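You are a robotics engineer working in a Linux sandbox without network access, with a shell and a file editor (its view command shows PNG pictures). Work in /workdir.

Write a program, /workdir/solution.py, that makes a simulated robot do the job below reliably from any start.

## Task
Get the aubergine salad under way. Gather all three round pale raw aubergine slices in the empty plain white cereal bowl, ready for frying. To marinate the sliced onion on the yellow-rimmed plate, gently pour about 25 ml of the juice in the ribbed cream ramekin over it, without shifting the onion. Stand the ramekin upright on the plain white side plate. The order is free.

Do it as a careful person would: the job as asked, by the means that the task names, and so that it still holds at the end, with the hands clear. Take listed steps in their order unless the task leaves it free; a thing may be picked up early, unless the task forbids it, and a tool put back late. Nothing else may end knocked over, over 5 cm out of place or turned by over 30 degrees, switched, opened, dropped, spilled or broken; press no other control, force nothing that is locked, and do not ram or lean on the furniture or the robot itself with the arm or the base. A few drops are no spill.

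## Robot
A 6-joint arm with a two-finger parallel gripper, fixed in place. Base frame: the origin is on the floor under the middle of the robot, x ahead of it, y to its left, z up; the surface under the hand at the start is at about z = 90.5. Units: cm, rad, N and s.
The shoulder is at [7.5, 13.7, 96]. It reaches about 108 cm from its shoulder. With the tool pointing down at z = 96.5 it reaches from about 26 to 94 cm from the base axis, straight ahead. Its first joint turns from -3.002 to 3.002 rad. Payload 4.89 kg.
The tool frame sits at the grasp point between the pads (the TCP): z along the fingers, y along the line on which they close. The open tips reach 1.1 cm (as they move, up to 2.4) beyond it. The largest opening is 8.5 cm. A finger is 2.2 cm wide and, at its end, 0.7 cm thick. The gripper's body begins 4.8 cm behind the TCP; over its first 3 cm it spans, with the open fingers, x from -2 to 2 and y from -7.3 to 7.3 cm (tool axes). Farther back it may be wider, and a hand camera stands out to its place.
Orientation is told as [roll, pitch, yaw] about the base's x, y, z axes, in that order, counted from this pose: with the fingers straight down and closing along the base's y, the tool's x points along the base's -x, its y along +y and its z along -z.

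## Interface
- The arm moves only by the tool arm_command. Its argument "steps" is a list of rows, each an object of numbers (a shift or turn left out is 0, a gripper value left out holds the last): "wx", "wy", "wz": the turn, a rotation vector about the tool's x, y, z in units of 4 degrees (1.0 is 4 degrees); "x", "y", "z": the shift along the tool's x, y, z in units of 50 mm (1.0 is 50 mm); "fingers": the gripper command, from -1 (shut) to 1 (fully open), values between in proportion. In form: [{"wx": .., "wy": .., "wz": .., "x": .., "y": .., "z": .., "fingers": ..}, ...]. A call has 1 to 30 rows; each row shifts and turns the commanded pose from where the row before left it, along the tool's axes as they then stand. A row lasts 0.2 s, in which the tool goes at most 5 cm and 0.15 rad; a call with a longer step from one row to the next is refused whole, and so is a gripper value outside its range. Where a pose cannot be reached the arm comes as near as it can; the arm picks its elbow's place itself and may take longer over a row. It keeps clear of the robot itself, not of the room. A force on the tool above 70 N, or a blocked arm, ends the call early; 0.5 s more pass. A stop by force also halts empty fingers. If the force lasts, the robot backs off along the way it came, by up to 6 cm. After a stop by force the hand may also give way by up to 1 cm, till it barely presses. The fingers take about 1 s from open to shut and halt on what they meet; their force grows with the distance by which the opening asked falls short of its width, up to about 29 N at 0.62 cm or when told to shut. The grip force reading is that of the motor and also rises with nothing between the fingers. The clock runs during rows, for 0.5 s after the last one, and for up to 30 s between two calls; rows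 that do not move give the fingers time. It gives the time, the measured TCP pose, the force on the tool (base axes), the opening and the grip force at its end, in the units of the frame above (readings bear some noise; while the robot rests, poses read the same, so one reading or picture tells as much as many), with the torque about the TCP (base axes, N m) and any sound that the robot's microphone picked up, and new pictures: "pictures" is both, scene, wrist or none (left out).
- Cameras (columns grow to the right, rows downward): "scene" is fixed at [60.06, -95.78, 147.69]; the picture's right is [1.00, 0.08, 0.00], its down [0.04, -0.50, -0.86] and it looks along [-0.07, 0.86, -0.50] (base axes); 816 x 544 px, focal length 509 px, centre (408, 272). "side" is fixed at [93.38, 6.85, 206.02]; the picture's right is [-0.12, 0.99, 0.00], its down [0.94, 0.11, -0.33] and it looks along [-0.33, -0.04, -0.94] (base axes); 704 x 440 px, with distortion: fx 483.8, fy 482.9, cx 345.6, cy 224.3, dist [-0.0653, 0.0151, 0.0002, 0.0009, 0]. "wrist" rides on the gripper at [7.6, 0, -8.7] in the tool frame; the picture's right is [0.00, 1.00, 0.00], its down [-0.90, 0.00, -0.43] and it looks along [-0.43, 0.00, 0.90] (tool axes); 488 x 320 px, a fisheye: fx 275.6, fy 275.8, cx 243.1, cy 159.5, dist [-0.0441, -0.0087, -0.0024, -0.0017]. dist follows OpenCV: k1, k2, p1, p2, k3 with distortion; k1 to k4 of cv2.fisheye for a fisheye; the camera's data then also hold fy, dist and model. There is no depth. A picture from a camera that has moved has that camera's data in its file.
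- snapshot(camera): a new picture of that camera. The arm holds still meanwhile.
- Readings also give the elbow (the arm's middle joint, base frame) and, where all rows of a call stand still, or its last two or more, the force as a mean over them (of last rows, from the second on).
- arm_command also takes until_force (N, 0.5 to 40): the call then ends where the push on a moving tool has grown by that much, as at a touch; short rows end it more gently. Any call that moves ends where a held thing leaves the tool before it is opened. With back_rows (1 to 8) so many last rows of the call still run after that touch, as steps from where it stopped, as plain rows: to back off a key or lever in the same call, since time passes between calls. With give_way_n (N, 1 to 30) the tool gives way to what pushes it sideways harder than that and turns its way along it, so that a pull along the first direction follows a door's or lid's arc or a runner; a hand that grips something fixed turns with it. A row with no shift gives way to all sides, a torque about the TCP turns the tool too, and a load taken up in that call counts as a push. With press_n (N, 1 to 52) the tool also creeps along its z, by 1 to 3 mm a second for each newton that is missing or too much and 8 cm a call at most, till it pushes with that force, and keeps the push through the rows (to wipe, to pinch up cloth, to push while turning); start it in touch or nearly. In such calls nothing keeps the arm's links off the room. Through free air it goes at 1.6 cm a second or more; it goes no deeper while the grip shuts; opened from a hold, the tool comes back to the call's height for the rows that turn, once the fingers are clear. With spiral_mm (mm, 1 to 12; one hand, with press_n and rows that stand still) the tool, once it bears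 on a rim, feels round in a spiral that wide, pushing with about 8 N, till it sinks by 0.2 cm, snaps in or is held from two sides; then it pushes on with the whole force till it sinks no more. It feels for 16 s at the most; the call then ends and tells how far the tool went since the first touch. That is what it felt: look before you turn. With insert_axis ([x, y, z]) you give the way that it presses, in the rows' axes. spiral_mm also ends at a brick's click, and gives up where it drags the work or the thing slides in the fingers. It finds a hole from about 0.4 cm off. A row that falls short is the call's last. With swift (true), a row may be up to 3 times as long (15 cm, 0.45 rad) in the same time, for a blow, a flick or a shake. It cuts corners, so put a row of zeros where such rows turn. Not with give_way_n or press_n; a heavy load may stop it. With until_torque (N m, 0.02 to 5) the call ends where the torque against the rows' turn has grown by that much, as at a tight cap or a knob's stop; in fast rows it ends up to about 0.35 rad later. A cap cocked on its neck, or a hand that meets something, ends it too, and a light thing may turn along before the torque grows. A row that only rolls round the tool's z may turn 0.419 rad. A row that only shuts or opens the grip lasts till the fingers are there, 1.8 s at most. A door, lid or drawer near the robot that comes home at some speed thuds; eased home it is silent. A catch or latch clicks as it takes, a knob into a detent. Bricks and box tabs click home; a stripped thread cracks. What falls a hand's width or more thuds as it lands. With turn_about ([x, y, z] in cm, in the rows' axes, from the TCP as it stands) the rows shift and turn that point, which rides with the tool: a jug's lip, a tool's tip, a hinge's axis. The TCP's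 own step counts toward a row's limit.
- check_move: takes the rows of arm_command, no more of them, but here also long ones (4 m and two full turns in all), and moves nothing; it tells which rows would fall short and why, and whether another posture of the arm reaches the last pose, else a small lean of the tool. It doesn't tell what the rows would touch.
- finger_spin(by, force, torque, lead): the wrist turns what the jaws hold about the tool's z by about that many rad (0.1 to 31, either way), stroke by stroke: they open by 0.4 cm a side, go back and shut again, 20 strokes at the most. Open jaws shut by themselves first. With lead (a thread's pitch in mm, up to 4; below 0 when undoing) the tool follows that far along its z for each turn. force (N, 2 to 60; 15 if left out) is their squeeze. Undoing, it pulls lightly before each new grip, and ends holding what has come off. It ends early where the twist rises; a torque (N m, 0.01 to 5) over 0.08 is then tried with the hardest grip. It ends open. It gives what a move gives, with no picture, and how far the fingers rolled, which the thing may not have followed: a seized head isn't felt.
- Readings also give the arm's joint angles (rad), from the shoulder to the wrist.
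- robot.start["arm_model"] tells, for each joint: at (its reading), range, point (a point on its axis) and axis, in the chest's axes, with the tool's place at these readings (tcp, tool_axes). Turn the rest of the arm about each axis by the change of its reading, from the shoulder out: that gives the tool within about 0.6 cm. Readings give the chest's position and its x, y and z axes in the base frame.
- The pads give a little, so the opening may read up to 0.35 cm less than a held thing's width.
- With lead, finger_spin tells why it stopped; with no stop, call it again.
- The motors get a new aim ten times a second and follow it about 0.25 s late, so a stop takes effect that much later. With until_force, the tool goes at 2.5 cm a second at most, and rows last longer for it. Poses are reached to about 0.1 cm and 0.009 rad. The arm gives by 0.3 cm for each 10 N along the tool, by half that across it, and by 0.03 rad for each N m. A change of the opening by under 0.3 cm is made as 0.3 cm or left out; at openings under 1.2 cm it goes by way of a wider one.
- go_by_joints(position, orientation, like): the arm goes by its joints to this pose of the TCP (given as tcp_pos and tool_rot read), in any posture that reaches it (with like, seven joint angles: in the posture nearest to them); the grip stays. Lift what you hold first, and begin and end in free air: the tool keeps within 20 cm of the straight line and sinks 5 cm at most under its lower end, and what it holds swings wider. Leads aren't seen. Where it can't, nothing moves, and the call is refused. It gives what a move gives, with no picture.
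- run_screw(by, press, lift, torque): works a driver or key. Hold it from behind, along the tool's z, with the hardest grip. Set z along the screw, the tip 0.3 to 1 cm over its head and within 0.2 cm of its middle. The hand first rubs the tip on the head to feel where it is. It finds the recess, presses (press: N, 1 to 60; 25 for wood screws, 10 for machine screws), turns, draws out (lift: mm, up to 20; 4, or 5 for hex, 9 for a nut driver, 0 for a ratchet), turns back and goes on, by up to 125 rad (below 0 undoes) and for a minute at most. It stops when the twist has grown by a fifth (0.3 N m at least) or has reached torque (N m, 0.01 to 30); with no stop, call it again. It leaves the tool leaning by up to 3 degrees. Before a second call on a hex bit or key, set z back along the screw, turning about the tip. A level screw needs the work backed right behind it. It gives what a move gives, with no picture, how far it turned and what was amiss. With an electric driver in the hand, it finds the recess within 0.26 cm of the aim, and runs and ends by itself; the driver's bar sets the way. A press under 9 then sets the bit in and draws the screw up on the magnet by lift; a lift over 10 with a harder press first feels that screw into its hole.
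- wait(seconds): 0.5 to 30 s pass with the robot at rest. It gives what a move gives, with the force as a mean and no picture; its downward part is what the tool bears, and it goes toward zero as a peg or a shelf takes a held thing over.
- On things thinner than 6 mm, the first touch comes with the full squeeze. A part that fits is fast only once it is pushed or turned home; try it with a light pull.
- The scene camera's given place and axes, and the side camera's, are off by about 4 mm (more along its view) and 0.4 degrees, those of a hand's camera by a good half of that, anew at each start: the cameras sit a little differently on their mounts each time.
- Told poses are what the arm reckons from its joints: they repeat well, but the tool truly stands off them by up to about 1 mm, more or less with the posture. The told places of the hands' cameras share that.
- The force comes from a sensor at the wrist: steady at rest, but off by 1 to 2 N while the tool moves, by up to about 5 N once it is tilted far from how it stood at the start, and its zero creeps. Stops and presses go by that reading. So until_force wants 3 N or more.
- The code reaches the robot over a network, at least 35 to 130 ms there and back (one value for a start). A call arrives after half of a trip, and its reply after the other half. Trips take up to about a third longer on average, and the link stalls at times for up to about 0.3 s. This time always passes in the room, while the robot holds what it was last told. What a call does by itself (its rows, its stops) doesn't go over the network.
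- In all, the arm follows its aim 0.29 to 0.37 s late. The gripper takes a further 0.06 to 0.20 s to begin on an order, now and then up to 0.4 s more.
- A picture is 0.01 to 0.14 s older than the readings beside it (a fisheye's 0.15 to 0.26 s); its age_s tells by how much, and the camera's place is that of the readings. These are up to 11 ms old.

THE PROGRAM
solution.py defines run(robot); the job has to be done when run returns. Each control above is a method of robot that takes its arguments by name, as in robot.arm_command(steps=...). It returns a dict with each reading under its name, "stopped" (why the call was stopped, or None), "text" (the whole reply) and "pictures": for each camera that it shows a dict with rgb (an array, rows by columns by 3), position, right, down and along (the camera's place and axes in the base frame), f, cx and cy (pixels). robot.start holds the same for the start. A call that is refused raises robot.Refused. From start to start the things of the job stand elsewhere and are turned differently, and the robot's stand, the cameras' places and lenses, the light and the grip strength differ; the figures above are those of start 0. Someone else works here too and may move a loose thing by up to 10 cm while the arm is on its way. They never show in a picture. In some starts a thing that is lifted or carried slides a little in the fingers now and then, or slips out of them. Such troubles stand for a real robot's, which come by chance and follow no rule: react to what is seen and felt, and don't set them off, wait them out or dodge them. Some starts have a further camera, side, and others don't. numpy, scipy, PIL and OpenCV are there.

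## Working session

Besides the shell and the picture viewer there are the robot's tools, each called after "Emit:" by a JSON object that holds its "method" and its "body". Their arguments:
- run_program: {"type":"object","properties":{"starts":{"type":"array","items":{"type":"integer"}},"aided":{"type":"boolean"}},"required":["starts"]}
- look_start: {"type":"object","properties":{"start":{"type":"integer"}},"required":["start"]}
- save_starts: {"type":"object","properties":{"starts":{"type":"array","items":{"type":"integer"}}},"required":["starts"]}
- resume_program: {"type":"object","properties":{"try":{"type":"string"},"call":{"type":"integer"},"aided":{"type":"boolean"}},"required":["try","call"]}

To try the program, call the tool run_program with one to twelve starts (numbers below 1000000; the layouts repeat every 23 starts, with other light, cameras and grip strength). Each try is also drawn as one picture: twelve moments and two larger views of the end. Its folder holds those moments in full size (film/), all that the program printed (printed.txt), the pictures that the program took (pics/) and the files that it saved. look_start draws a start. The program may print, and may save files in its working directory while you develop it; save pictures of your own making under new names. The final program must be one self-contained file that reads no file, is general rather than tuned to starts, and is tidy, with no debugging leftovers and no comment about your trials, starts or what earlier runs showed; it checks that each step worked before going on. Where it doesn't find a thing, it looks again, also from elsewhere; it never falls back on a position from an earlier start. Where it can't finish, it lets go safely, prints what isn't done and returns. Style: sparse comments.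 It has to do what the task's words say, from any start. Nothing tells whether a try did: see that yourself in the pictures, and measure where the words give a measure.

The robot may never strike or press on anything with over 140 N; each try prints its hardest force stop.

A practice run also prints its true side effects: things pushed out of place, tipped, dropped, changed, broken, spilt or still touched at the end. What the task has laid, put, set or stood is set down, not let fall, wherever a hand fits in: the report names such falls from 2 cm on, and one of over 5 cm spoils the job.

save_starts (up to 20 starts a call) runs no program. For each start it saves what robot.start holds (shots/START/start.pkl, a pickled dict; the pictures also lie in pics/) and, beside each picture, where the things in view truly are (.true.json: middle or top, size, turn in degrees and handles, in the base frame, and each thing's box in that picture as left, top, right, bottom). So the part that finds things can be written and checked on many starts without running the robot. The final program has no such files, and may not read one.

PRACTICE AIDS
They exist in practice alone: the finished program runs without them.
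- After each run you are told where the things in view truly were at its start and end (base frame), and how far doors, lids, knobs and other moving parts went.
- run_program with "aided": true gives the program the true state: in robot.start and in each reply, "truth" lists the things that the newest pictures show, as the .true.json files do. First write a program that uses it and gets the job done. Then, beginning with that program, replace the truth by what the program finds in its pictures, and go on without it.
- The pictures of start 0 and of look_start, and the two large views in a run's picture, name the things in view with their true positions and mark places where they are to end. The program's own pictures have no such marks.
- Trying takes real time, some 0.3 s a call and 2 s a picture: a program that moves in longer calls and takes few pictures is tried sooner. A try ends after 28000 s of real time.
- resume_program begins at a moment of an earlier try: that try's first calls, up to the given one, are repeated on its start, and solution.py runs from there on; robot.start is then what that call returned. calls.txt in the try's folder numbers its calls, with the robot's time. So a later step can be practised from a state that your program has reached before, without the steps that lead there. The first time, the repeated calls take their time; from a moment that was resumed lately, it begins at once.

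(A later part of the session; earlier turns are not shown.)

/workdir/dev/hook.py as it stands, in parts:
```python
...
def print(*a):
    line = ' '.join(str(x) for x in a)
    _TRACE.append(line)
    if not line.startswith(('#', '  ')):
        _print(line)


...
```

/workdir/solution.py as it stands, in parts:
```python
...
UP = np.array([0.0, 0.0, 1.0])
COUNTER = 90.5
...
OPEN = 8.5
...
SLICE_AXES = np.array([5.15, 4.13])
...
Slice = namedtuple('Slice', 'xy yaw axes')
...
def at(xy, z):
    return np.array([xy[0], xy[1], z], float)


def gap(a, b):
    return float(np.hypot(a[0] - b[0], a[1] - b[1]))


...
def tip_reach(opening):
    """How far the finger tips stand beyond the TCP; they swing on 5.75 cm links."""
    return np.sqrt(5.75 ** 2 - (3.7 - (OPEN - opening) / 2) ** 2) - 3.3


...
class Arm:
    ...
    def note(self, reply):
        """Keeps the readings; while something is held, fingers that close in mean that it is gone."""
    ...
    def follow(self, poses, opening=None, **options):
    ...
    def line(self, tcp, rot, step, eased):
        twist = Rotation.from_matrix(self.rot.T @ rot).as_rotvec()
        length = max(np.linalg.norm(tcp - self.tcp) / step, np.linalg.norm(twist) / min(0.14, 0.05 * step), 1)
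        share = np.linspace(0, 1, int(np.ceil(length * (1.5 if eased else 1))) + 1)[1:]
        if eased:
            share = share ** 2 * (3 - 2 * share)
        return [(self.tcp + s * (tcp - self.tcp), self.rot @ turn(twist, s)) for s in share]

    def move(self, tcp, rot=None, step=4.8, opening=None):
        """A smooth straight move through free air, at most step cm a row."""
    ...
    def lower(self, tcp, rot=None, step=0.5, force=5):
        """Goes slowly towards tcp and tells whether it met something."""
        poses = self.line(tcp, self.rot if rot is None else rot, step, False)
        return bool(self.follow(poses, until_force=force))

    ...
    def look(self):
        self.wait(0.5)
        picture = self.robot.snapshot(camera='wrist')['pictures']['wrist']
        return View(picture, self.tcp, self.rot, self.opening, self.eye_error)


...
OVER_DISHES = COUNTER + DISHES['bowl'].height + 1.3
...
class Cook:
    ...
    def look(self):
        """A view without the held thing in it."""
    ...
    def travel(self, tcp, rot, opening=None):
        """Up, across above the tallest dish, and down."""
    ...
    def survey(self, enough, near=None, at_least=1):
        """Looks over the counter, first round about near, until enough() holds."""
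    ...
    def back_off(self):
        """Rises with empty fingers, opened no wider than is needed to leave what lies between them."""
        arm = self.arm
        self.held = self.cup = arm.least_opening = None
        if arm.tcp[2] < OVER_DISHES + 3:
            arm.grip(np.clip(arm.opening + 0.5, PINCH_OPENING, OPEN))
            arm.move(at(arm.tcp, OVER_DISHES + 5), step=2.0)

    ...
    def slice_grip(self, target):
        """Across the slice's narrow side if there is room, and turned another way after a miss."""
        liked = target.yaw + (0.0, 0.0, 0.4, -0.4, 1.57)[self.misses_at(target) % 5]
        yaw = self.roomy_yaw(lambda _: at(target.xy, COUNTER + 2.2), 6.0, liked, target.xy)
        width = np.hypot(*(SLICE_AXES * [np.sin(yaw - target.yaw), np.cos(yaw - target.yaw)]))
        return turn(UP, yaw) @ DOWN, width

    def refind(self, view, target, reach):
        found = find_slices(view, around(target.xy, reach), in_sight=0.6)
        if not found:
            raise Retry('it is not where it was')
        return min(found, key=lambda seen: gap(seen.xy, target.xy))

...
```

```bash
cd /workdir && ls runs | tail -30; for d in runs/020_*; do echo == $d; cat $d/printed.txt | head -40; done; ls runs/020_start*/ | head -30
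```

```text
018_start0
018_start1
018_start10
018_start11
018_start2
018_start3
018_start4
018_start5
018_start6
018_start7
018_start8
018_start9
019_start40
019_start41
019_start42
019_start43
019_start44
019_start45
019_start46
019_start47
019_start48
019_start49
019_start50
019_start51
020_start10
020_start40
020_start44
020_start45
020_start47
020_start49
== runs/020_start10
slice 0 4.13
- long4.0 4.09/0.3 4.09/0.8 4.03/1.5 4.09/0.9 4.12/0.9 [[5.2, 4.2, 0.6]]
- long3.9 4.0/2.4 4.0/2.6 3.95/3.7 4.0/2.2 4.0/2.2 [[5.2, 4.2, 0.6]]
- long3.8 3.92/4.6 3.95/4.3 3.92/3.6! 3.95/3.8 3.75/0.1! [[5.2, 4.2, 0.6]]
- short 3.89/0.1 3.89/0.0 3.89/0.0 3.89/0.0 3.89/0.1 [[5.2, 4.2, 0.6]]
slice 1 4.13
- short4.0 4.03/1.1 4.03/0.8 4.09/0.6 4.09/0.6 4.03/1.3 [[5.2, 4.1, 0.6]]
- mid3.9 3.95/4.3 4.0/2.2 3.95/2.8 3.92/0.1! 3.92/0.0 [[5.2, 4.1, 0.6]]
- short 3.92/0.1 3.92/0.0 3.92/0.0 3.92/0.0 3.92/0.1 [[5.2, 4.1, 0.6]]
slice 2 4.13
- ramp3.9 3.95/2.4 4.12/1.4! 3.89/0.1 3.95/0.2 3.92/0.1 [[5.1, 4.1, 0.6]]
- long3.9 3.92/0.1 3.92/0.1 3.92/0.1 3.92/0.1 3.92/0.1 [[5.1, 4.1, 0.6]]
- long3.7 3.75/1.0 3.81/0.0 3.72/1.2 3.75/0.9 3.75/0.5 [[5.1, 4.1, 0.6]]
== runs/020_start40
slice 0 4.13
- long4.0 4.09/1.1 4.09/0.8 4.03/1.5 4.03/0.9 4.09/0.4 [[5.2, 4.2, 0.6]]
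- long3.9 3.95/2.3 4.4/0.7! 3.92/0.0 3.92/0.1 3.92/0.1 [[5.2, 4.2, 0.6]]
- long3.8 3.89/1.1 3.89/0.8 3.81/1.4 3.84/0.4 3.89/0.9 [[5.2, 4.2, 0.6]]
- short 3.95/0.1 3.95/0.0 3.95/0.0 3.89/0.9 3.89/0.4 [[5.2, 4.2, 0.6]]
it is not where it was
slice 2 4.13
- ramp3.9 4.4/1.3! 3.95/1.9 4.0/1.8 4.0/2.7! 3.95/0.1! [[5.1, 4.1, 0.6]]
- long3.9 3.95/0.0 3.95/0.1 3.95/0.0 3.95/0.0 3.95/0.0 [[5.1, 4.1, 0.6]]
- long3.7 3.75/0.0 3.75/0.2 3.75/0.0 3.75/0.1 3.75/0.1 [[5.1, 4.1, 0.6]]
== runs/020_start44
slice 0 4.13
- long4.0 4.1/1.1 4.13/1.0 4.06/1.0 4.1/0.8 4.06/1.4 [[5.2, 4.2, 0.6]]
- long3.9 3.98/4.5 3.94/3.8 4.1/0.0! 3.86/0.0 3.86/0.1 [[5.2, 4.2, 0.6]]
- long3.8 3.78/0.7 3.78/0.7 3.78/0.0 3.78/0.1 3.78/0.1 [[5.2, 4.2, 0.6]]
- short 3.86/0.1 3.86/0.1 3.86/0.1 3.86/0.0 3.86/0.1 [[5.2, 4.2, 0.6]]
slice 1 4.13
- short4.0 4.06/0.7 4.1/1.2 4.1/1.2 4.06/1.0 4.06/0.4 [[5.2, 4.1, 0.6]]
- mid3.9 4.17/0.1! 3.86/0.1 3.98/0.0 3.98/0.1 3.98/0.0 [[5.2, 4.1, 0.6]]
- short 3.98/0.0 3.98/0.1 3.98/0.1 3.98/0.1 3.98/0.0 [[5.2, 4.1, 0.6]]
slice 2 4.13
- ramp3.9 3.94/3.7 3.98/1.9 3.98/2.0 3.94/3.6 3.98/2.2 [[5.1, 4.1, 0.6]]
- long3.9 3.94/0.0! 3.94/0.1 3.94/0.1 3.94/0.0 3.94/0.0 [[5.1, 4.1, 0.6]]
- long3.7 3.71/0.1! 3.67/0.1 3.67/0.1 3.67/0.0 3.67/0.0 [[5.1, 4.1, 0.6]]
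== runs/020_start45
slice 0 4.13
- long4.0 4.08/0.6 4.08/0.8 4.05/1.1 4.05/1.6 4.08/0.9 [[5.2, 4.2, 0.6]]
- long3.9 3.96/2.7 3.93/4.3 3.99/2.3 3.96/3.3 3.93/4.5 [[5.2, 4.2, 0.6]]
- long3.8 3.93/4.5 3.93/3.9 3.96/3.5 3.96/4.2 3.96/4.1 [[5.2, 4.2, 0.6]]
- short 3.99/2.1 3.96/2.5 3.93/4.3 3.99/2.7 3.96/2.6 [[5.2, 4.2, 0.6]]
slice 1 4.13
- short4.0 4.08/0.9 3.99/0.9 4.05/0.9 4.08/1.1 4.08/0.9 [[5.2, 4.1, 0.6]]
- mid3.9 3.96/2.6 3.96/0.0! 3.87/0.1 3.87/0.1 3.87/0.0 [[5.2, 4.1, 0.6]]
- short 3.87/0.2 3.87/0.1 3.87/0.1 3.87/0.2 3.87/0.1 [[5.2, 4.1, 0.6]]
slice 2 4.13
- ramp3.9 3.99/2.1 3.93/4.2 3.96/0.0! 3.96/0.0 3.93/0.1 [[5.1, 4.1, 0.6]]
- long3.9 3.93/0.0 3.93/0.1 3.93/0.1 3.93/0.1 3.93/0.1 [[5.1, 4.1, 0.6]]
- long3.7 3.72/0.0 3.72/0.1 3.72/0.1 3.72/0.0 3.72/0.1 [[5.1, 4.1, 0.6]]
== runs/020_start47
slice 0 4.13
- long4.0 4.09/1.0 4.09/0.5 4.03/1.1 4.03/0.9 4.09/0.8 [[5.2, 4.2, 0.6]]
- long3.9 3.95/2.9 3.92/4.3 3.95/3.0 3.92/4.3 3.95/2.6 [[5.2, 4.2, 0.6]]
- long3.8 3.89/5.8 3.92/6.1 3.92/4.6 3.92/5.0 3.92/5.2 [[5.2, 4.2, 0.6]]
- short 4.0/2.8 3.89/0.0! 3.89/0.1 3.89/0.0 3.89/0.1 [[5.2, 4.2, 0.6]]
slice 1 4.13
- short4.0 4.03/1.3 4.03/0.3 4.09/0.6 4.09/0.9 4.0/1.0 [[5.2, 4.1, 0.6]]
- mid3.9 3.95/2.0 3.89/5.3 3.92/0.1! 3.92/0.1 3.92/0.0 [[5.2, 4.1, 0.6]]
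- short 3.92/0.1 3.92/0.2 3.92/0.1 3.92/0.2 3.89/0.0 [[5.2, 4.1, 0.6]]
slice 2 4.21
- ramp3.9 4.0/5.8 4.2/1.0! 3.95/0.1 3.92/0.1 3.92/0.1 [[5.1, 4.1, 0.6]]
- long3.9 3.92/0.0 3.92/0.2 3.92/0.0 3.92/0.1 3.92/0.0 [[5.1, 4.1, 0.6]]
- long3.7 3.64/4.8 3.67/0.0! 3.67/0.1 3.67/0.0 3.72/0.0 [[5.1, 4.1, 0.6]]
== runs/020_start49
slice 0 4.13
- long4.0 4.08/1.0 4.08/0.8 4.03/1.6 4.08/1.0 4.08/0.8 [[5.2, 4.2, 0.6]]
- long3.9 4.0/2.5 3.93/3.6 4.0/2.3 3.95/2.7 3.93/4.1 [[5.2, 4.2, 0.6]]
- long3.8 3.95/3.6 3.95/3.8 3.95/3.4 4.03/0.1! 3.87/0.9 [[5.2, 4.2, 0.6]]
- short 3.95/0.2 3.95/0.1 3.95/0.0 3.95/0.1 3.95/0.0 [[5.2, 4.2, 0.6]]
slice 1 4.13
- short4.0 4.08/1.0 4.03/1.4 4.03/1.0 4.08/0.5 4.03/1.3 [[5.2, 4.1, 0.6]]
- mid3.9 4.0/2.6 3.95/2.7 3.95/0.0! 3.95/0.0 3.95/0.1 [[5.2, 4.1, 0.6]]
- short 3.95/0.1 3.95/0.3 3.95/0.1 3.95/0.1 3.95/0.1 [[5.2, 4.1, 0.6]]
it is not where it was
runs/020_start10/:
calls.txt
film
film.png
log.pkl
pics
printed.txt
solution.py
trace.txt

runs/020_start40/:
calls.txt
film
film.png
log.pkl
pics
printed.txt
solution.py
trace.txt

runs/020_start44/:
calls.txt
film
film.png
log.pkl
pics
printed.txt
solution.py
trace.txt
```

```bash
cd /workdir && grep -h -B2 -A2 STOP runs/020_start4{0,4,5}/trace.txt | cut -c1-260 | head -90; head -20 runs/020_start40/calls.txt | cut -c1-200
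```

```text
#26 t35.8  n3 p[70.62, 27.53, 92.91] r[0.007, -0.007, -1.548] F[-0.2, 0.5, 0.4] w3.95 g2.3  
#27 t37.1  n1 p[70.62, 27.52, 92.91] r[0.007, -0.007, -1.548] F[-0.3, 0.6, -0.3] w5.63 g0.1  
#28 t38.9  n3 p[70.6, 27.54, 92.91] r[0.007, -0.007, -1.548] F[-0.2, 0.6, -0.3] w4.4 g0.7 STOP stopped in row 3: the held thing left the tool; the commanded pose is now the measured one 
#29 t40.3  n1 p[70.6, 27.54, 92.91] r[0.007, -0.007, -1.548] F[-0.4, 0.5, -0.1] w5.63 g0.2  
#30 t42.0  n3 p[70.6, 27.54, 92.91] r[0.007, -0.007, -1.548] F[-0.3, 0.5, -0.3] w3.92 g0.0  
--
#93 t131.1  n7 p[52.69, -1.35, 92.87] r[0.002, 0.0, -1.208] F[-0.7, 0.5, 0.7] w5.68 g0.0  
slice 2 4.13
#94 t133.6  n7 p[52.7, -1.35, 92.82] r[0.002, 0.0, -1.208] F[-0.4, 0.4, 0.3] w4.4 g1.3 STOP stopped in row 7: the held thing left the tool; the commanded pose is now the measured one 
#95 t134.9  n1 p[52.68, -1.34, 92.84] r[0.002, 0.0, -1.208] F[-0.5, 0.3, 0.4] w5.6 g0.1  
#96 t137.0  n7 p[52.68, -1.33, 92.85] r[0.004, 0.0, -1.208] F[-0.4, 0.4, 0.7] w3.95 g1.9  
--
#98 t140.7  n7 p[52.68, -1.33, 92.87] r[0.002, 0.0, -1.208] F[-0.2, 0.1, 0.6] w4.0 g1.8  
#99 t142.0  n1 p[52.68, -1.33, 92.87] r[0.004, 0.0, -1.208] F[-0.3, 0.1, 0.3] w5.68 g0.0  
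#100 t144.5  n7 p[52.68, -1.33, 92.82] r[0.004, 0.0, -1.208] F[-0.5, 0.1, 1.3] w4.0 g2.7 STOP stopped in row 7: the held thing left the tool; the commanded pose is now the measured one 
#101 t145.8  n1 p[52.68, -1.34, 92.82] r[0.004, 0.0, -1.208] F[-0.4, 0.1, 0.8] w5.68 g0.0  
#102 t148.5  n7 p[52.68, -1.34, 92.79] r[0.004, 0.0, -1.208] F[-0.7, 0.2, 0.5] w3.95 g0.1 STOP stopped in row 7: the held thing left the tool; the commanded pose is now the measured one 
#103 t149.8  n1 p[52.68, -1.34, 92.79] r[0.004, 0.0, -1.208] F[-0.5, 0.3, 0.4] w5.63 g0.2  
#104 pic 16 
--
#28 t37.1  n3 p[56.1, 27.14, 92.85] r[-0.003, 0.005, 0.145] F[1.1, -0.1, 0.4] w3.94 g3.8  
#29 t38.4  n1 p[56.1, 27.15, 92.85] r[-0.003, 0.005, 0.145] F[1.1, 0.1, -0.1] w5.62 g0.0  
#30 t40.3  n3 p[56.1, 27.15, 92.88] r[-0.003, 0.005, 0.145] F[1.2, 0.1, 0.0] w4.1 g0.0 STOP stopped in row 3: the held thing left the tool; the commanded pose is now the measured one 
#31 t41.4  n1 p[56.1, 27.15, 92.88] r[-0.002, 0.005, 0.145] F[0.9, 0.1, -0.1] w5.69 g0.1  
#32 t43.1  n3 p[56.1, 27.15, 92.88] r[-0.002, 0.005, 0.145] F[0.8, 0.2, 0.2] w3.86 g0.0  
--
- short4.0 4.06/0.7 4.1/1.2 4.1/1.2 4.06/1.0 4.06/0.4 [[5.2, 4.1, 0.6]]
#96 t127.9  n3 p[61.1, 11.49, 92.86] r[-0.002, 0.003, 0.466] F[-0.1, -0.1, 0.5] w4.84 g0.1  
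#97 t129.8  n3 p[61.1, 11.49, 92.79] r[-0.002, 0.003, 0.466] F[0.3, -0.1, 0.4] w4.17 g0.1 STOP stopped in row 3: the held thing left the tool; the commanded pose is now the measured one 
#98 t131.1  n1 p[61.1, 11.49, 92.79] r[-0.002, 0.003, 0.466] F[0.3, -0.2, 0.3] w5.69 g0.0  
#99 t132.6  n3 p[61.1, 11.49, 92.79] r[-0.002, 0.003, 0.466] F[-0.1, -0.2, 0.6] w4.88 g0.1  
--
#154 pic 19 
- ramp3.9 3.94/3.7 3.98/1.9 3.98/2.0 3.94/3.6 3.98/2.2 [[5.1, 4.1, 0.6]]
#155 t214.6  n3 p[60.56, 36.01, 92.8] r[0.0, -0.002, 1.548] F[-0.3, 0.1, -0.1] w3.94 g0.0 STOP stopped in row 3: the held thing left the tool; the commanded pose is now the measured one 
#156 t215.9  n1 p[60.56, 36.01, 92.81] r[0.0, -0.002, 1.548] F[0.0, -0.1, 0.0] w5.62 g0.0  
#157 t217.6  n3 p[60.56, 36.01, 92.81] r[0.0, -0.002, 1.548] F[-0.1, 0.2, -0.2] w3.94 g0.1  
--
#165 pic 20 
- long3.9 3.94/0.0! 3.94/0.1 3.94/0.1 3.94/0.0 3.94/0.0 [[5.1, 4.1, 0.6]]
#166 t230.2  n3 p[60.55, 36.01, 92.84] r[0.0, -0.002, 1.548] F[-0.3, 0.0, -0.1] w3.71 g0.1 STOP stopped in row 3: the held thing left the tool; the commanded pose is now the measured one 
#167 t231.5  n1 p[60.55, 36.01, 92.84] r[0.0, -0.002, 1.548] F[0.0, -0.1, -0.1] w5.69 g0.1  
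#168 t233.2  n3 p[60.55, 36.01, 92.84] r[0.0, 0.0, 1.548] F[0.1, 0.0, 0.0] w3.67 g0.1  
--
#99 t146.0  n1 p[47.34, 4.99, 92.89] r[0.005, 0.005, 1.511] F[0.0, 0.3, 0.2] w5.64 g0.1  
#100 t148.2  n3 p[47.34, 4.99, 92.89] r[0.005, 0.005, 1.511] F[0.4, 0.1, 0.1] w4.83 g0.0  
#101 t150.1  n3 p[47.33, 4.99, 92.81] r[0.004, 0.007, 1.51] F[0.2, 0.2, 0.3] w3.96 g0.0 STOP stopped in row 3: the held thing left the tool; the commanded pose is now the measured one 
#102 t151.4  n1 p[47.33, 4.99, 92.8] r[0.004, 0.007, 1.51] F[0.4, 0.1, 0.1] w5.67 g0.1  
#103 t153.0  n3 p[47.33, 4.99, 92.8] r[0.004, 0.007, 1.51] F[0.0, -0.1, -0.1] w4.89 g0.1  
--
#147 t220.6  n7 p[47.78, 12.76, 92.86] r[0.005, 0.004, -0.962] F[-0.1, -0.3, 1.5] w3.93 g4.2  
#148 t221.9  n1 p[47.78, 12.76, 92.86] r[0.005, 0.004, -0.962] F[0.4, 0.3, 0.3] w5.67 g0.0  
#149 t224.7  n7 p[47.77, 12.76, 92.82] r[0.005, 0.004, -0.962] F[0.1, -0.3, 0.3] w3.96 g0.0 STOP stopped in row 7: the held thing left the tool; the commanded pose is now the measured one 
#150 t226.0  n1 p[47.77, 12.76, 92.83] r[0.005, 0.004, -0.962] F[0.1, -0.4, 0.3] w5.67 g0.1  
#151 t228.4  n7 p[47.77, 12.76, 92.83] r[0.005, 0.004, -0.962] F[0.1, -0.7, 0.6] w3.96 g0.0  
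1 4.0 s arm_command
2 5.0 s wait
3 5.0 s snapshot
4 6.2 s arm_command
5 7.3 s wait
6 7.3 s snapshot
7 8.5 s arm_command
8 9.6 s wait
9 9.6 s snapshot
10 14.4 s arm_command
11 15.4 s wait
12 15.5 s snapshot
13 16.6 s arm_command
14 18.8 s arm_command
15 20.5 s arm_command
16 21.6 s arm_command
17 23.2 s arm_command
18 24.5 s arm_command
19 26.2 s arm_command
20 27.4 s arm_command
```

```bash
cd /workdir && python3 - <<'E'
import pickle, json, glob
s = pickle.load(open(sorted(glob.glob('shots/*/start.pkl'))[0],'rb'))
print(s.keys())
print(s['text'])
for f in sorted(glob.glob('shots/0/pics/*wrist*.true.json')):
    print(json.dumps(json.load(open(f)))[:3000])
E
```

```text
dict_keys(['stopped', 'text', 'time_s', 'tcp_pos', 'tool_rot', 'force', 'wrist_torque', 'gripper_width', 'finger_force', 'joint angles', 'elbow', 'chest position', 'chest axes', 'pictures', 'arm_model'])
time_s: 0.0
tcp_pos: [48.59, 8.76, 128.46]
tool_rot: [0.0, 0.0, 0.0]
force: [0.0, 0.0, 0.0]
wrist_torque: [0.0, 0.0, 0.0]
gripper_width: 8.52
finger_force: 0.0
joint angles: [-0.11, -0.119, 0.0, 1.312, 1.192, 1.571, -0.11]
elbow: [1.01, 1.29, 138.2]
chest position: [-0.0, -0.01, 95.99]
chest axes: [[1.0, 0.0, 0.0], [0.0, 1.0, 0.0], [0.0, 0.0, 1.0]]
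{"time_s": 0.0, "things": [{"name": "raw aubergine slice", "centre": [46.2, 21.0, 90.8], "size": [5.2, 4.2, 0.6], "yaw": 56.0, "tilt": 0, "foot_top_z": [90.5, 91.1], "box": [299, 56, 328, 84]}, {"name": "cereal bowl", "centre": [52.8, 42.7, 93.9], "size": [15.0, 14.8, 6.8], "yaw": -66.0, "tilt": 0, "foot_top_z": [90.5, 97.3], "box": [388, 76, 456, 161]}, {"name": "raw aubergine slice", "centre": [64.9, 11.7, 90.8], "size": [5.2, 4.1, 0.6], "yaw": -143.0, "tilt": 0, "foot_top_z": [90.5, 91.1], "box": [246, 155, 269, 180]}, {"name": "raw aubergine slice", "centre": [46.7, 6.7, 90.8], "size": [5.1, 4.1, 0.6], "yaw": -112.0, "tilt": 0, "foot_top_z": [90.5, 91.1], "box": [215, 58, 244, 83]}, {"name": "ramekin", "centre": [58.5, 21.8, 92.8], "size": [9.0, 8.8, 4.6], "yaw": 179.0, "tilt": 0, "foot_top_z": [90.5, 95.1], "box": [290, 114, 343, 169]}, {"name": "yellow-rimmed plate", "centre": [82.8, 2.8, 91.8], "size": [23.2, 23.2, 2.6], "yaw": -90.0, "tilt": 0, "foot_top_z": [90.5, 93.1], "box": [162, 200, 269, 279]}, {"name": "side plate", "centre": [54.1, -40.0, 91.5], "size": [20.0, 19.7, 2.0], "yaw": 138.0, "tilt": 0, "foot_top_z": [90.5, 92.5], "box": [1, 74, 63, 166]}]}
```

```bash
cd /workdir && cat > dev/x5.py <<'E'


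def _run(robot):
    cook = Cook(robot)
    arm = cook.arm
    slices = []
    for t in robot.start['truth']:
        kind = {'ramekin': 'ramekin', 'yellow-rimmed plate': 'onion plate', 'cereal bowl': 'bowl', 'side plate': 'side plate'}.get(t['name'])
        if kind:
            cook.dishes[kind] = np.array(t['centre'][:2])
        if t['name'] == 'raw aubergine slice':
            slices.append(Slice(np.array(t['centre'][:2]), np.radians(t['yaw']), SLICE_AXES))
    if len(slices) < 3:
        cook.survey(cook.all_slices_known)
        slices = list(cook.slices)

    def f(w):
        return 2 * w / OPEN - 1

    def cmd(rows):
        r = robot.arm_command(steps=rows)
        arm.note(r)
        return r

    def height():
        t = [t for t in robot.snapshot(camera='wrist')['truth'] if t['name'] == 'raw aubergine slice' and gap(t['centre'], arm.tcp) < 3]
        return (round(arm.tcp[2] - t[0]['centre'][2], 2), t[0]['tilt']) if t else None

    still = [{'x': 0.0}, {'x': 0.0}]
    for k, target in enumerate(slices):
        out = []
        for n, less in enumerate([0.13, 0.13, 0.13, 0.16, 0.16]):
            try:
                for _ in range(2 if n == 0 else 0):
                    rot, width = cook.slice_grip(target)
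                    cook.travel(at(target.xy, OVER_DISHES + 5), rot, width + 1.5)
                    target = cook.refind(cook.look(), target, 12)
                rot, width = cook.slice_grip(target)
                if n:
                    arm.move(at(target.xy, COUNTER + tip_reach(width + 1.5) + 1.4), rot, 1.0)
                else:
                    arm.lower(at(target.xy, COUNTER + tip_reach(width + 1.5) + 1.4), rot)
                target = cook.refind(cook.look(), target, 3)
                arm.move(at(target.xy, arm.tcp[2]), rot, 0.5)
                arm.lower(at(target.xy, COUNTER + tip_reach(width) + 0.1), rot, 0.15, 4)
            except Retry as why:
                out.append(str(why))
                break
            home = arm.tcp
            r = cmd([{'fingers': f(width - less)}] + still)
            text = f"{width - less:.2f}:{r['gripper_width']}/{r['finger_force']}{'!' if r['stopped'] else ''}"
            forces = []
            for goal, step in ((home + 2 * UP, 0.6), (at(home, OVER_DISHES + 2.4), 1.5), (at(home, OVER_DISHES + 2.4) + [0, 20, 0], 3.0), (at(home, OVER_DISHES + 2.4), 3.0)):
                stopped = arm.follow(arm.line(goal, rot, step, True))
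                forces.append(f"{arm.squeeze}{'!' if stopped else ''}")
                if stopped:
                    break
            h = height()
            out.append(f"{text}>{','.join(forces)} {h}")
            if stopped and arm.tcp[2] > home[2] + 3:
                out.append(f'FELL at {arm.tcp - home}')
                break
            arm.move(home + 0.6 * UP, rot, 1.5)
            arm.move(home + 0.05 * UP, rot, 0.3)
            cmd([{'fingers': f(width + 1.5)}])
        print(k, ' | '.join(out))
        cook.back_off()
E
cat src/*.py dev/hook.py dev/x5.py > solution.py
```

```text
(no output)
```

Emit:
{"method": "run_program", "body": {"starts": [40,43,44,45,47,49], "aided": true}}

```text
start 40: the program ran to its end; ended at 288 s after 170 calls; force stops 0; side effects: none; picture: runs/021_start40/film.png
truly, at the start (base frame, cm): raw aubergine slice middle [70.8, 27.3, 90.8], turned -83.0 degrees; cereal bowl middle [62.4, 53.5, 93.9], turned -65.0 degrees; raw aubergine slice middle [49.6, 11.1, 90.8], turned 18.0 degrees; raw aubergine slice middle [52.8, -1.5, 90.8], turned 112.0 degrees; ramekin middle [68.5, 9.0, 92.8], turned -129.0 degrees; yellow-rimmed plate middle [87.8, 2.8, 91.8], turned -90.0 degrees; side plate middle [58.8, -38.8, 91.5], turned 154.0 degrees
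truly, at the end (base frame, cm): raw aubergine slice middle [71.2, 27.2, 90.8], turned -88.0 degrees; cereal bowl middle [62.4, 53.5, 93.9], turned -65.0 degrees; raw aubergine slice middle [58.3, 6.2, 90.8], turned 11.0 degrees; raw aubergine slice middle [52.5, -1.6, 90.8], turned 108.0 degrees; ramekin middle [68.5, 9.0, 92.8], turned -129.0 degrees; yellow-rimmed plate middle [87.8, 2.8, 91.8], turned -90.0 degrees; side plate middle [58.8, -38.8, 91.5], turned 154.0 degrees; green chilli slice middle [80.8, 0.3, 91.7], turned -109.0 degrees; onion heart middle [81.4, 1.4, 91.7], turned -35.0 degrees; inner onion layer middle [81.6, 1.5, 91.6], turned -35.0 degrees; onion heart middle [82.2, 0.1, 92.0], turned -48.0 degrees; middle onion layer middle [81.8, 1.6, 91.6], turned -35.0 degrees; onion sliver middle [82.0, 3.0, 91.7], turned 69.0 degrees; inner onion layer middle [82.5, 0.1, 92.0], turned -48.0 degrees; outer onion layer middle [82.0, 1.7, 91.5], turned -35.0 degrees; middle onion layer middle [82.7, 0.1, 91.9], turned -48.0 degrees
0 4.00:4.09/1.1>0.4,0.8,1.1,0.9 (np.float64(2.11), 1) | 4.00:4.09/0.8>0.8,0.4,0.8,1.0 (np.float64(2.09), 0) | 4.00:4.03/1.1>1.9,1.3,1.6,1.7 (np.float64(2.17), 0) | 3.97:4.03/0.7>0.8,0.6,0.8,1.0 (np.float64(2.17), 0) | 3.97:4.0/1.7>2.0,1.9,1.3,1.7 (np.float64(2.17), 0)
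1 it is not where it was
2 4.00:4.03/0.9>0.8,0.7,0.9,1.1 (np.float64(2.16), 0) | 4.00:4.03/0.6>0.2,1.1,0.4,0.5 (np.float64(2.09), 0) | 4.00:4.09/1.5>0.8,0.8,0.5,0.3 (np.float64(2.06), 0) | 3.97:4.0/1.2>1.2,1.9,1.1,1.0 (np.float64(2.14), 0) | 3.97:4.03/0.7>0.9,0.6,0.5,0.2 (np.float64(2.07), 0)

start 43: the program ran to its end; ended at 271 s after 167 calls; force stops 0; side effects: none; picture: runs/021_start43/film.png
truly, at the start (base frame, cm): raw aubergine slice middle [40.1, 33.0, 90.8], turned -58.0 degrees; cereal bowl middle [46.7, 60.3, 93.9], turned -162.0 degrees; raw aubergine slice middle [46.8, 11.5, 90.8], turned 156.0 degrees; raw aubergine slice middle [61.4, 17.9, 90.8], turned -13.0 degrees; ramekin middle [43.7, 1.0, 92.8], turned -75.0 degrees; yellow-rimmed plate middle [77.8, 2.8, 91.8], turned -90.0 degrees; side plate middle [46.5, -22.8, 91.5], turned -118.0 degrees
truly, at the end (base frame, cm): raw aubergine slice middle [39.6, 32.8, 90.8], turned -61.0 degrees; cereal bowl middle [46.7, 60.3, 93.9], turned -162.0 degrees; raw aubergine slice middle [46.6, 11.3, 90.8], turned 152.0 degrees; raw aubergine slice middle [61.4, 17.9, 90.8], turned -13.0 degrees; ramekin middle [43.7, 1.0, 92.8], turned -75.0 degrees; yellow-rimmed plate middle [77.8, 2.8, 91.8], turned -90.0 degrees; side plate middle [46.5, -22.8, 91.5], turned -118.0 degrees; fried aubergine slice middle [74.7, 20.5, 93.4], turned -90.0 degrees; fried aubergine slice middle [74.0, 21.6, 92.3], turned -44.0 degrees; fried aubergine slice middle [74.0, 20.3, 92.0], turned -73.0 degrees; fried aubergine slice middle [75.1, 18.9, 92.5], turned -46.0 degrees; fried aubergine strip middle [74.4, 24.8, 93.2], turned -106.0 degrees; fried aubergine slice middle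 [76.2, 20.5, 93.6], turned 171.0 degrees; fried aubergine slice middle [75.0, 23.7, 93.0], turned 167.0 degrees; fried aubergine strip middle [75.9, 18.9, 92.4], turned -44.0 degrees; fried aubergine strip middle [76.9, 20.9, 93.9], turned 142.0 degrees
truly, parts that move: top drawer slides from 0 (shut) to 475 (open) mm: 0 at the start, 0 to 0 on the way, 0 at the end; second drawer slides from 0 (shut) to 475 (open) mm: 0 at the start, 0 to 0 on the way, 0 at the end
0 4.00:4.07/0.6>0.5,1.2,0.8,1.3 (np.float64(1.99), 0) | 4.00:4.03/1.3>1.3,0.9,1.5,1.2 (np.float64(2.16), 1) | 4.00:4.07/1.1>1.0,0.6,1.1,1.6 (np.float64(2.07), 0) | 3.97:4.03/1.3>1.3,1.5,1.3,1.9 (np.float64(2.03), 0) | 3.97:4.82/0.7!>0.6,1.0,1.1,0.7 (np.float64(2.05), 0)
1 4.37:4.43/1.5>1.5,1.8,1.4,1.2 (np.float64(2.03), 0) | 4.29:4.36/2.9>3.0,2.8,2.9,3.4 (np.float64(2.05), 0) | 4.28:4.39/1.1!>1.6,1.3,1.6,0.8 (np.float64(2.03), 0) | 4.23:4.39/0.5!>0.8,0.7,0.9,1.2 (np.float64(2.15), 0) | 4.21:4.28/1.6>1.2,2.4,1.4,1.5 (np.float64(1.94), 0)
2 it is not where it was

start 44: the program ran to its end; ended at 370 s after 234 calls; force stops 0; side effects: none; picture: runs/021_start44/film.png
truly, at the start (base frame, cm): raw aubergine slice middle [56.2, 27.3, 90.8], turned -165.0 degrees; cereal bowl middle [59.9, 49.3, 93.9], turned -176.0 degrees; raw aubergine slice middle [61.2, 11.7, 90.8], turned -149.0 degrees; raw aubergine slice middle [60.5, 36.2, 90.8], turned 90.0 degrees; ramekin middle [46.4, 9.4, 92.8], turned -54.0 degrees; yellow-rimmed plate middle [82.8, 2.8, 91.8], turned -90.0 degrees; side plate middle [54.8, -26.5, 91.5], turned 115.0 degrees
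truly, at the end (base frame, cm): raw aubergine slice middle [56.1, 26.3, 90.8], turned -171.0 degrees; cereal bowl middle [59.9, 49.3, 93.9], turned -176.0 degrees; raw aubergine slice middle [61.5, 11.0, 90.8], turned -156.0 degrees; raw aubergine slice middle [60.9, 36.2, 90.8], turned 85.0 degrees; ramekin middle [46.4, 9.4, 92.8], turned -54.0 degrees; yellow-rimmed plate middle [82.8, 2.8, 91.8], turned -90.0 degrees; side plate middle [54.8, -26.5, 91.5], turned 115.0 degrees; fried aubergine slice middle [79.8, 26.5, 93.3], turned -52.0 degrees; fried aubergine strip middle [79.4, 24.8, 93.2], turned -106.0 degrees; fried aubergine strip middle [80.4, 25.4, 93.3], turned -119.0 degrees; fried aubergine strip middle [78.8, 22.8, 92.3], turned 158.0 degrees; fried aubergine slice middle [80.0, 23.7, 93.0], turned 167.0 degrees; fried aubergine slice middle [80.2, 24.7, 92.0], turned 76.0 degrees; fried aubergine strip middle [81.6, 25.5, 92.7], turned 2.0 degrees; fried aubergine slice middle [79.0, 21.6, 92.3], turned -44.0 degrees; fried aubergine slice middle [81.9, 24.2, 93.6], turned -13.0 degrees
truly, parts that move: top drawer slides from 0 (shut) to 475 (open) mm: 0 at the start, 0 to 0 on the way, 0 at the end; second drawer slides from 0 (shut) to 475 (open) mm: 0 at the start, 0 to 0 on the way, 0 at the end
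0 4.00:4.1/1.2>1.0,1.1,0.6,1.1 (np.float64(2.12), 0) | 4.00:4.1/0.6>0.5,0.6,0.5,1.0 (np.float64(2.04), 0) | 4.00:4.06/1.3>1.4,0.5,1.2,0.8 (np.float64(2.12), 0) | 3.97:4.1/1.2!>0.0,0.0,0.0,0.1 (np.float64(10.27), 0) | 3.97:3.98/0.1>0.0,0.1,0.1,0.1 (np.float64(10.23), 0)
1 4.00:4.06/1.2>0.8,1.7,0.9,1.0 (np.float64(2.0), 0) | 4.00:4.1/0.9>0.6,0.7,0.6,1.0 (np.float64(2.08), 0) | 4.00:4.1/0.7>0.4,0.2,0.6,0.9 (np.float64(2.08), 0) | 3.97:4.06/1.1>0.6,1.2,1.6,1.3 (np.float64(2.01), 0) | 3.97:4.06/0.7>0.6,0.3,1.1,0.6 (np.float64(2.11), 0)
2 4.00:4.1/0.8>0.9,1.4,0.7,1.0 (np.float64(1.94), 0) | 4.00:4.02/1.0>0.8,0.6,0.9,0.9 (np.float64(2.05), 0) | 4.00:4.06/0.6>0.3,0.9,0.9,1.3 (np.float64(2.13), 0) | 3.97:4.02/1.5>2.1,1.3,1.0,1.6 (np.float64(2.06), 0) | 3.97:4.06/0.6>1.2,0.9,0.7,0.3 (np.float64(2.08), 0)

start 45: the program ran to its end; ended at 391 s after 235 calls; force stops 0; side effects: none; picture: runs/021_start45/film.png
truly, at the start (base frame, cm): raw aubergine slice middle [57.0, 18.8, 90.8], turned 157.0 degrees; cereal bowl middle [48.6, 42.3, 93.9], turned -77.0 degrees; raw aubergine slice middle [47.2, 5.0, 90.8], turned 91.0 degrees; raw aubergine slice middle [47.9, 12.8, 90.8], turned 126.0 degrees; ramekin middle [49.8, -5.7, 92.8], turned 40.0 degrees; yellow-rimmed plate middle [77.8, -2.2, 91.8], turned -90.0 degrees; side plate middle [52.0, -42.9, 91.5], turned 6.0 degrees; inner onion layer middle [72.5, -4.9, 92.0], turned -48.0 degrees; middle onion layer middle [72.7, -4.9, 91.9], turned -48.0 degrees; outer onion layer middle [73.6, -7.1, 91.5], turned 126.0 degrees; outer onion layer middle [73.0, -4.8, 91.9], turned -48.0 degrees; outer onion layer middle [72.0, -3.3, 91.5], turned -35.0 degrees; inner onion layer middle [75.5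, -6.3, 92.1], turned 41.0 degrees; middle onion layer middle [75.4, -6.0, 92.1], turned 41.0 degrees; outer onion layer middle [73.1, -1.1, 92.0], turned 100.0 degrees; outer onion layer middle [75.4, -5.7, 92.1], turned 41.0 degrees
truly, at the end (base frame, cm): raw aubergine slice middle [56.5, 18.3, 90.8], turned 151.0 degrees; cereal bowl middle [48.6, 42.3, 93.9], turned -77.0 degrees; raw aubergine slice middle [48.3, 4.7, 90.8], turned 84.0 degrees; raw aubergine slice middle [53.3, 10.0, 90.8], turned 123.0 degrees; ramekin middle [49.8, -5.7, 92.8], turned 40.0 degrees; yellow-rimmed plate middle [77.8, -2.2, 91.8], turned -90.0 degrees; side plate middle [52.0, -42.9, 91.5], turned 6.0 degrees; fried aubergine slice middle [74.7, 15.5, 93.4], turned -90.0 degrees; fried aubergine slice middle [74.0, 16.6, 92.3], turned -44.0 degrees; fried aubergine strip middle [73.8, 17.8, 92.3], turned 158.0 degrees; fried aubergine slice middle [75.1, 13.9, 92.5], turned -46.0 degrees; onion sliver middle [72.0, -2.0, 91.7], turned 69.0 degrees; outer onion layer middle [73.1, -1.1, 92.0], turned 100.0 degrees; fried aubergine strip middle [74.4, 19.8, 93.2], turned -106.0 degrees; fried aubergine strip middle [75.9, 13.9, 92.4], turned -44.0 degrees; fried aubergine slice middle [76.2, 15.5, 93.6], turned 170.0 degrees
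0 4.00:3.96/4.4>4.7,4.8,5.0,4.6 (np.float64(2.04), 0) | 4.00:4.08/1.4>0.8,0.7,1.2,1.9 (np.float64(2.06), 1) | 4.00:4.08/1.5>0.7,1.0,1.0,0.9 (np.float64(2.13), 0) | 3.97:4.05/1.5>1.6,1.6,1.8,1.5 (np.float64(2.12), 0) | 3.97:3.96/3.9>4.7,4.6,4.5,4.0 (np.float64(2.0), 0)
1 4.00:4.05/1.2>1.6,0.6,1.2,0.9 (np.float64(2.0), 0) | 4.00:4.08/0.7>0.7,0.9,0.4,0.6 (np.float64(2.07), 1) | 4.00:4.05/0.1>0.1,0.0,0.0,0.0 (np.float64(10.16), 0) | 3.97:3.99/0.7>1.0,1.1,1.3,1.3 (np.float64(2.17), 0) | 3.97:3.99/0.8>0.9,0.7,1.0,1.1 (np.float64(2.05), 1)
2 4.00:4.05/1.1>1.0,1.1,1.5,1.2 (np.float64(2.1), 0) | 4.00:4.08/0.9>1.0,1.1,1.4,0.5 (np.float64(2.12), 0) | 4.00:4.08/0.8>1.3,1.0,0.8,0.7 (np.float64(2.06), 0) | 3.97:4.05/0.8>1.0,1.4,0.9,1.0 (np.float64(2.02), 0) | 3.97:4.05/1.5>0.7,0.9,0.7,0.3 (np.float64(2.12), 0)

start 47: the program ran to its end; ended at 384 s after 234 calls; force stops 0; side effects: none; picture: runs/021_start47/film.png
truly, at the start (base frame, cm): raw aubergine slice middle [54.2, 20.2, 90.8], turned -61.0 degrees; cereal bowl middle [62.0, 41.8, 93.9], turned -75.0 degrees; raw aubergine slice middle [43.9, 29.5, 90.8], turned 87.0 degrees; raw aubergine slice middle [39.6, 15.6, 90.8], turned 34.0 degrees; ramekin middle [43.1, 4.1, 92.8], turned 27.0 degrees; yellow-rimmed plate middle [77.8, 2.8, 91.8], turned -90.0 degrees; side plate middle [49.7, -24.1, 91.5], turned 100.0 degrees; outer onion layer middle [73.6, -2.1, 91.5], turned 126.0 degrees; inner onion layer middle [72.5, 0.1, 92.0], turned -48.0 degrees; teaspoon middle [75.0, -26.5, 91.2], turned 3.0 degrees; middle onion layer middle [72.7, 0.1, 91.9], turned -48.0 degrees; outer onion layer middle [73.0, 0.2, 91.9], turned -48.0 degrees; onion heart middle [75.5, -1.7, 92.1], turned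 41.0 degrees; middle onion layer middle [71.8, 1.6, 91.6], turned -35.0 degrees; inner onion layer middle [75.5, -1.3, 92.1], turned 41.0 degrees; outer onion layer middle [72.0, 1.7, 91.5], turned -35.0 degrees
truly, at the end (base frame, cm): raw aubergine slice middle [54.5, 20.3, 90.8], turned -65.0 degrees; cereal bowl middle [62.0, 41.8, 93.9], turned -75.0 degrees; raw aubergine slice middle [43.4, 29.7, 90.8], turned 81.0 degrees; raw aubergine slice middle [39.4, 16.1, 90.8], turned 33.0 degrees; ramekin middle [43.1, 4.1, 92.8], turned 27.0 degrees; yellow-rimmed plate middle [77.8, 2.8, 91.8], turned -90.0 degrees; side plate middle [49.7, -24.1, 91.5], turned 100.0 degrees; fried aubergine slice middle [74.0, 20.3, 92.0], turned -73.0 degrees; fried aubergine slice middle [74.0, 21.6, 92.3], turned -44.0 degrees; fried aubergine slice middle [74.7, 20.5, 93.4], turned -90.0 degrees; green chilli slice middle [70.8, 0.3, 91.7], turned -109.0 degrees; outer onion layer middle [72.9, 5.2, 91.4], turned 145.0 degrees; outer onion layer middle [73.1, 3.9, 92.0], turned 100.0 degrees; fried aubergine slice middle [75.1, 18.9, 92.5], turned -46.0 degrees; fried aubergine strip middle [74.4, 24.8, 93.2], turned -106.0 degrees; middle onion layer middle [71.8, 1.6, 91.6], turned -35.0 degrees
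truly, parts that move: top drawer slides from 0 (shut) to 475 (open) mm: 0 at the start, 0 to 0 on the way, 0 at the end
0 4.00:4.09/1.2>1.2,0.9,1.0,0.8 (np.float64(2.11), 0) | 4.00:4.09/1.0>0.7,0.7,0.6,0.8 (np.float64(2.07), 1) | 4.00:4.03/1.7>1.2,1.3,1.7,1.8 (np.float64(2.08), 0) | 3.97:4.03/0.8>1.2,1.5,1.2,0.9 (np.float64(2.07), 0) | 3.97:4.0/2.0>2.1,2.1,2.0,1.8 (np.float64(2.12), 0)
1 4.00:4.03/1.6>0.5,1.5,0.5,0.7 (np.float64(2.07), 1) | 4.00:4.03/0.8>0.4,0.3,0.3,0.8 (np.float64(2.11), 0) | 4.00:4.03/1.4>0.7,1.1,0.9,0.8 (np.float64(2.14), 0) | 3.97:4.0/1.1>1.7,1.4,1.5,1.4 (np.float64(2.05), 0) | 3.97:4.0/1.4>0.8,0.9,0.7,1.4 (np.float64(2.04), 0)
2 4.07:4.12/0.1!>0.0,0.1,0.0,0.0 (np.float64(10.23), 0) | 4.07:4.12/0.1>0.0,0.0,0.1,0.0 (np.float64(10.25), 0) | 4.01:4.0/0.0>0.1,0.1,0.0,0.0 (np.float64(10.18), 0) | 3.97:4.0/0.0>0.1,0.1,0.1,0.1 (np.float64(10.23), 0) | 3.97:4.0/0.1>0.0,0.1,0.0,0.1 (np.float64(10.19), 0)

start 49: the program ran to its end; ended at 365 s after 234 calls; force stops 0; side effects: none; picture: runs/021_start49/film.png
truly, at the start (base frame, cm): raw aubergine slice middle [39.6, 28.0, 90.8], turned 49.0 degrees; cereal bowl middle [57.9, 41.4, 93.9], turned -72.0 degrees; raw aubergine slice middle [58.1, 4.4, 90.8], turned 160.0 degrees; raw aubergine slice middle [42.8, 16.9, 90.8], turned 164.0 degrees; ramekin middle [45.0, 0.4, 92.8], turned 151.0 degrees; yellow-rimmed plate middle [77.8, 2.8, 91.8], turned -90.0 degrees; side plate middle [49.2, -35.6, 91.5], turned 8.0 degrees
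truly, at the end (base frame, cm): raw aubergine slice middle [39.1, 28.9, 90.8], turned 43.0 degrees; cereal bowl middle [57.9, 41.4, 93.9], turned -72.0 degrees; raw aubergine slice middle [58.4, 5.0, 90.8], turned 156.0 degrees; raw aubergine slice middle [43.2, 17.6, 90.8], turned 159.0 degrees; ramekin middle [45.0, 0.4, 92.8], turned 151.0 degrees; yellow-rimmed plate middle [77.8, 2.8, 91.8], turned -90.0 degrees; side plate middle [49.2, -35.6, 91.5], turned 8.0 degrees; fried aubergine strip middle [74.4, 24.8, 93.2], turned -106.0 degrees; fried aubergine slice middle [75.0, 23.7, 93.0], turned 167.0 degrees; outer onion layer middle [72.9, 5.2, 91.4], turned 145.0 degrees; fried aubergine slice middle [74.8, 26.5, 93.3], turned -52.0 degrees; outer onion layer middle [73.1, 3.9, 92.0], turned 100.0 degrees; fried aubergine slice middle [76.2, 20.5, 93.6], turned 171.0 degrees; red onion piece middle [74.3, 5.5, 92.1], turned -123.0 degrees; fried aubergine strip middle [76.9, 20.9, 93.9], turned 142.0 degrees; inner onion layer middle [74.9, 6.8, 92.1], turned -47.0 degrees
truly, parts that move: top drawer slides from 0 (shut) to 475 (open) mm: 0 at the start, 0 to 0 on the way, 0 at the end; second drawer slides from 0 (shut) to 475 (open) mm: 0 at the start, 0 to 0 on the way, 0 at the end
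0 4.00:4.08/1.1>0.5,0.8,0.5,0.5 (np.float64(2.13), 0) | 4.00:4.08/0.9>1.0,0.7,1.0,1.1 (np.float64(2.16), 1) | 4.00:4.03/0.6>1.4,1.0,1.4,1.2 (np.float64(1.99), 0) | 3.97:4.03/1.4>1.0,0.7,0.7,0.9 (np.float64(1.99), 0) | 3.97:4.0/1.3>2.2,1.5,2.4,1.5 (np.float64(2.18), 0)
1 4.00:4.03/0.7>1.7,1.0,0.1,1.1 (np.float64(2.08), 0) | 4.00:4.08/0.8>0.6,1.2,0.7,0.7 (np.float64(2.1), 0) | 4.00:4.08/0.5>0.3,0.5,1.0,0.6 (np.float64(1.94), 0) | 3.97:4.03/1.6>1.2,1.0,1.5,1.4 (np.float64(2.17), 0) | 3.97:3.95/4.5>3.7,4.0,3.8,3.9 (np.float64(2.1), 0)
2 4.00:4.03/0.6>0.9,0.7,0.8,0.3 (np.float64(2.1), 0) | 4.00:4.03/0.6>0.6,0.5,0.8,0.5 (np.float64(2.01), 0) | 4.00:4.08/0.7>0.7,0.4,0.1,0.2 (np.float64(2.01), 0) | 3.97:4.0/1.0>1.4,1.2,1.1,1.2 (np.float64(2.14), 0) | 3.97:4.03/0.5>0.8,1.4,1.0,0.3 (np.float64(2.0), 0)
```

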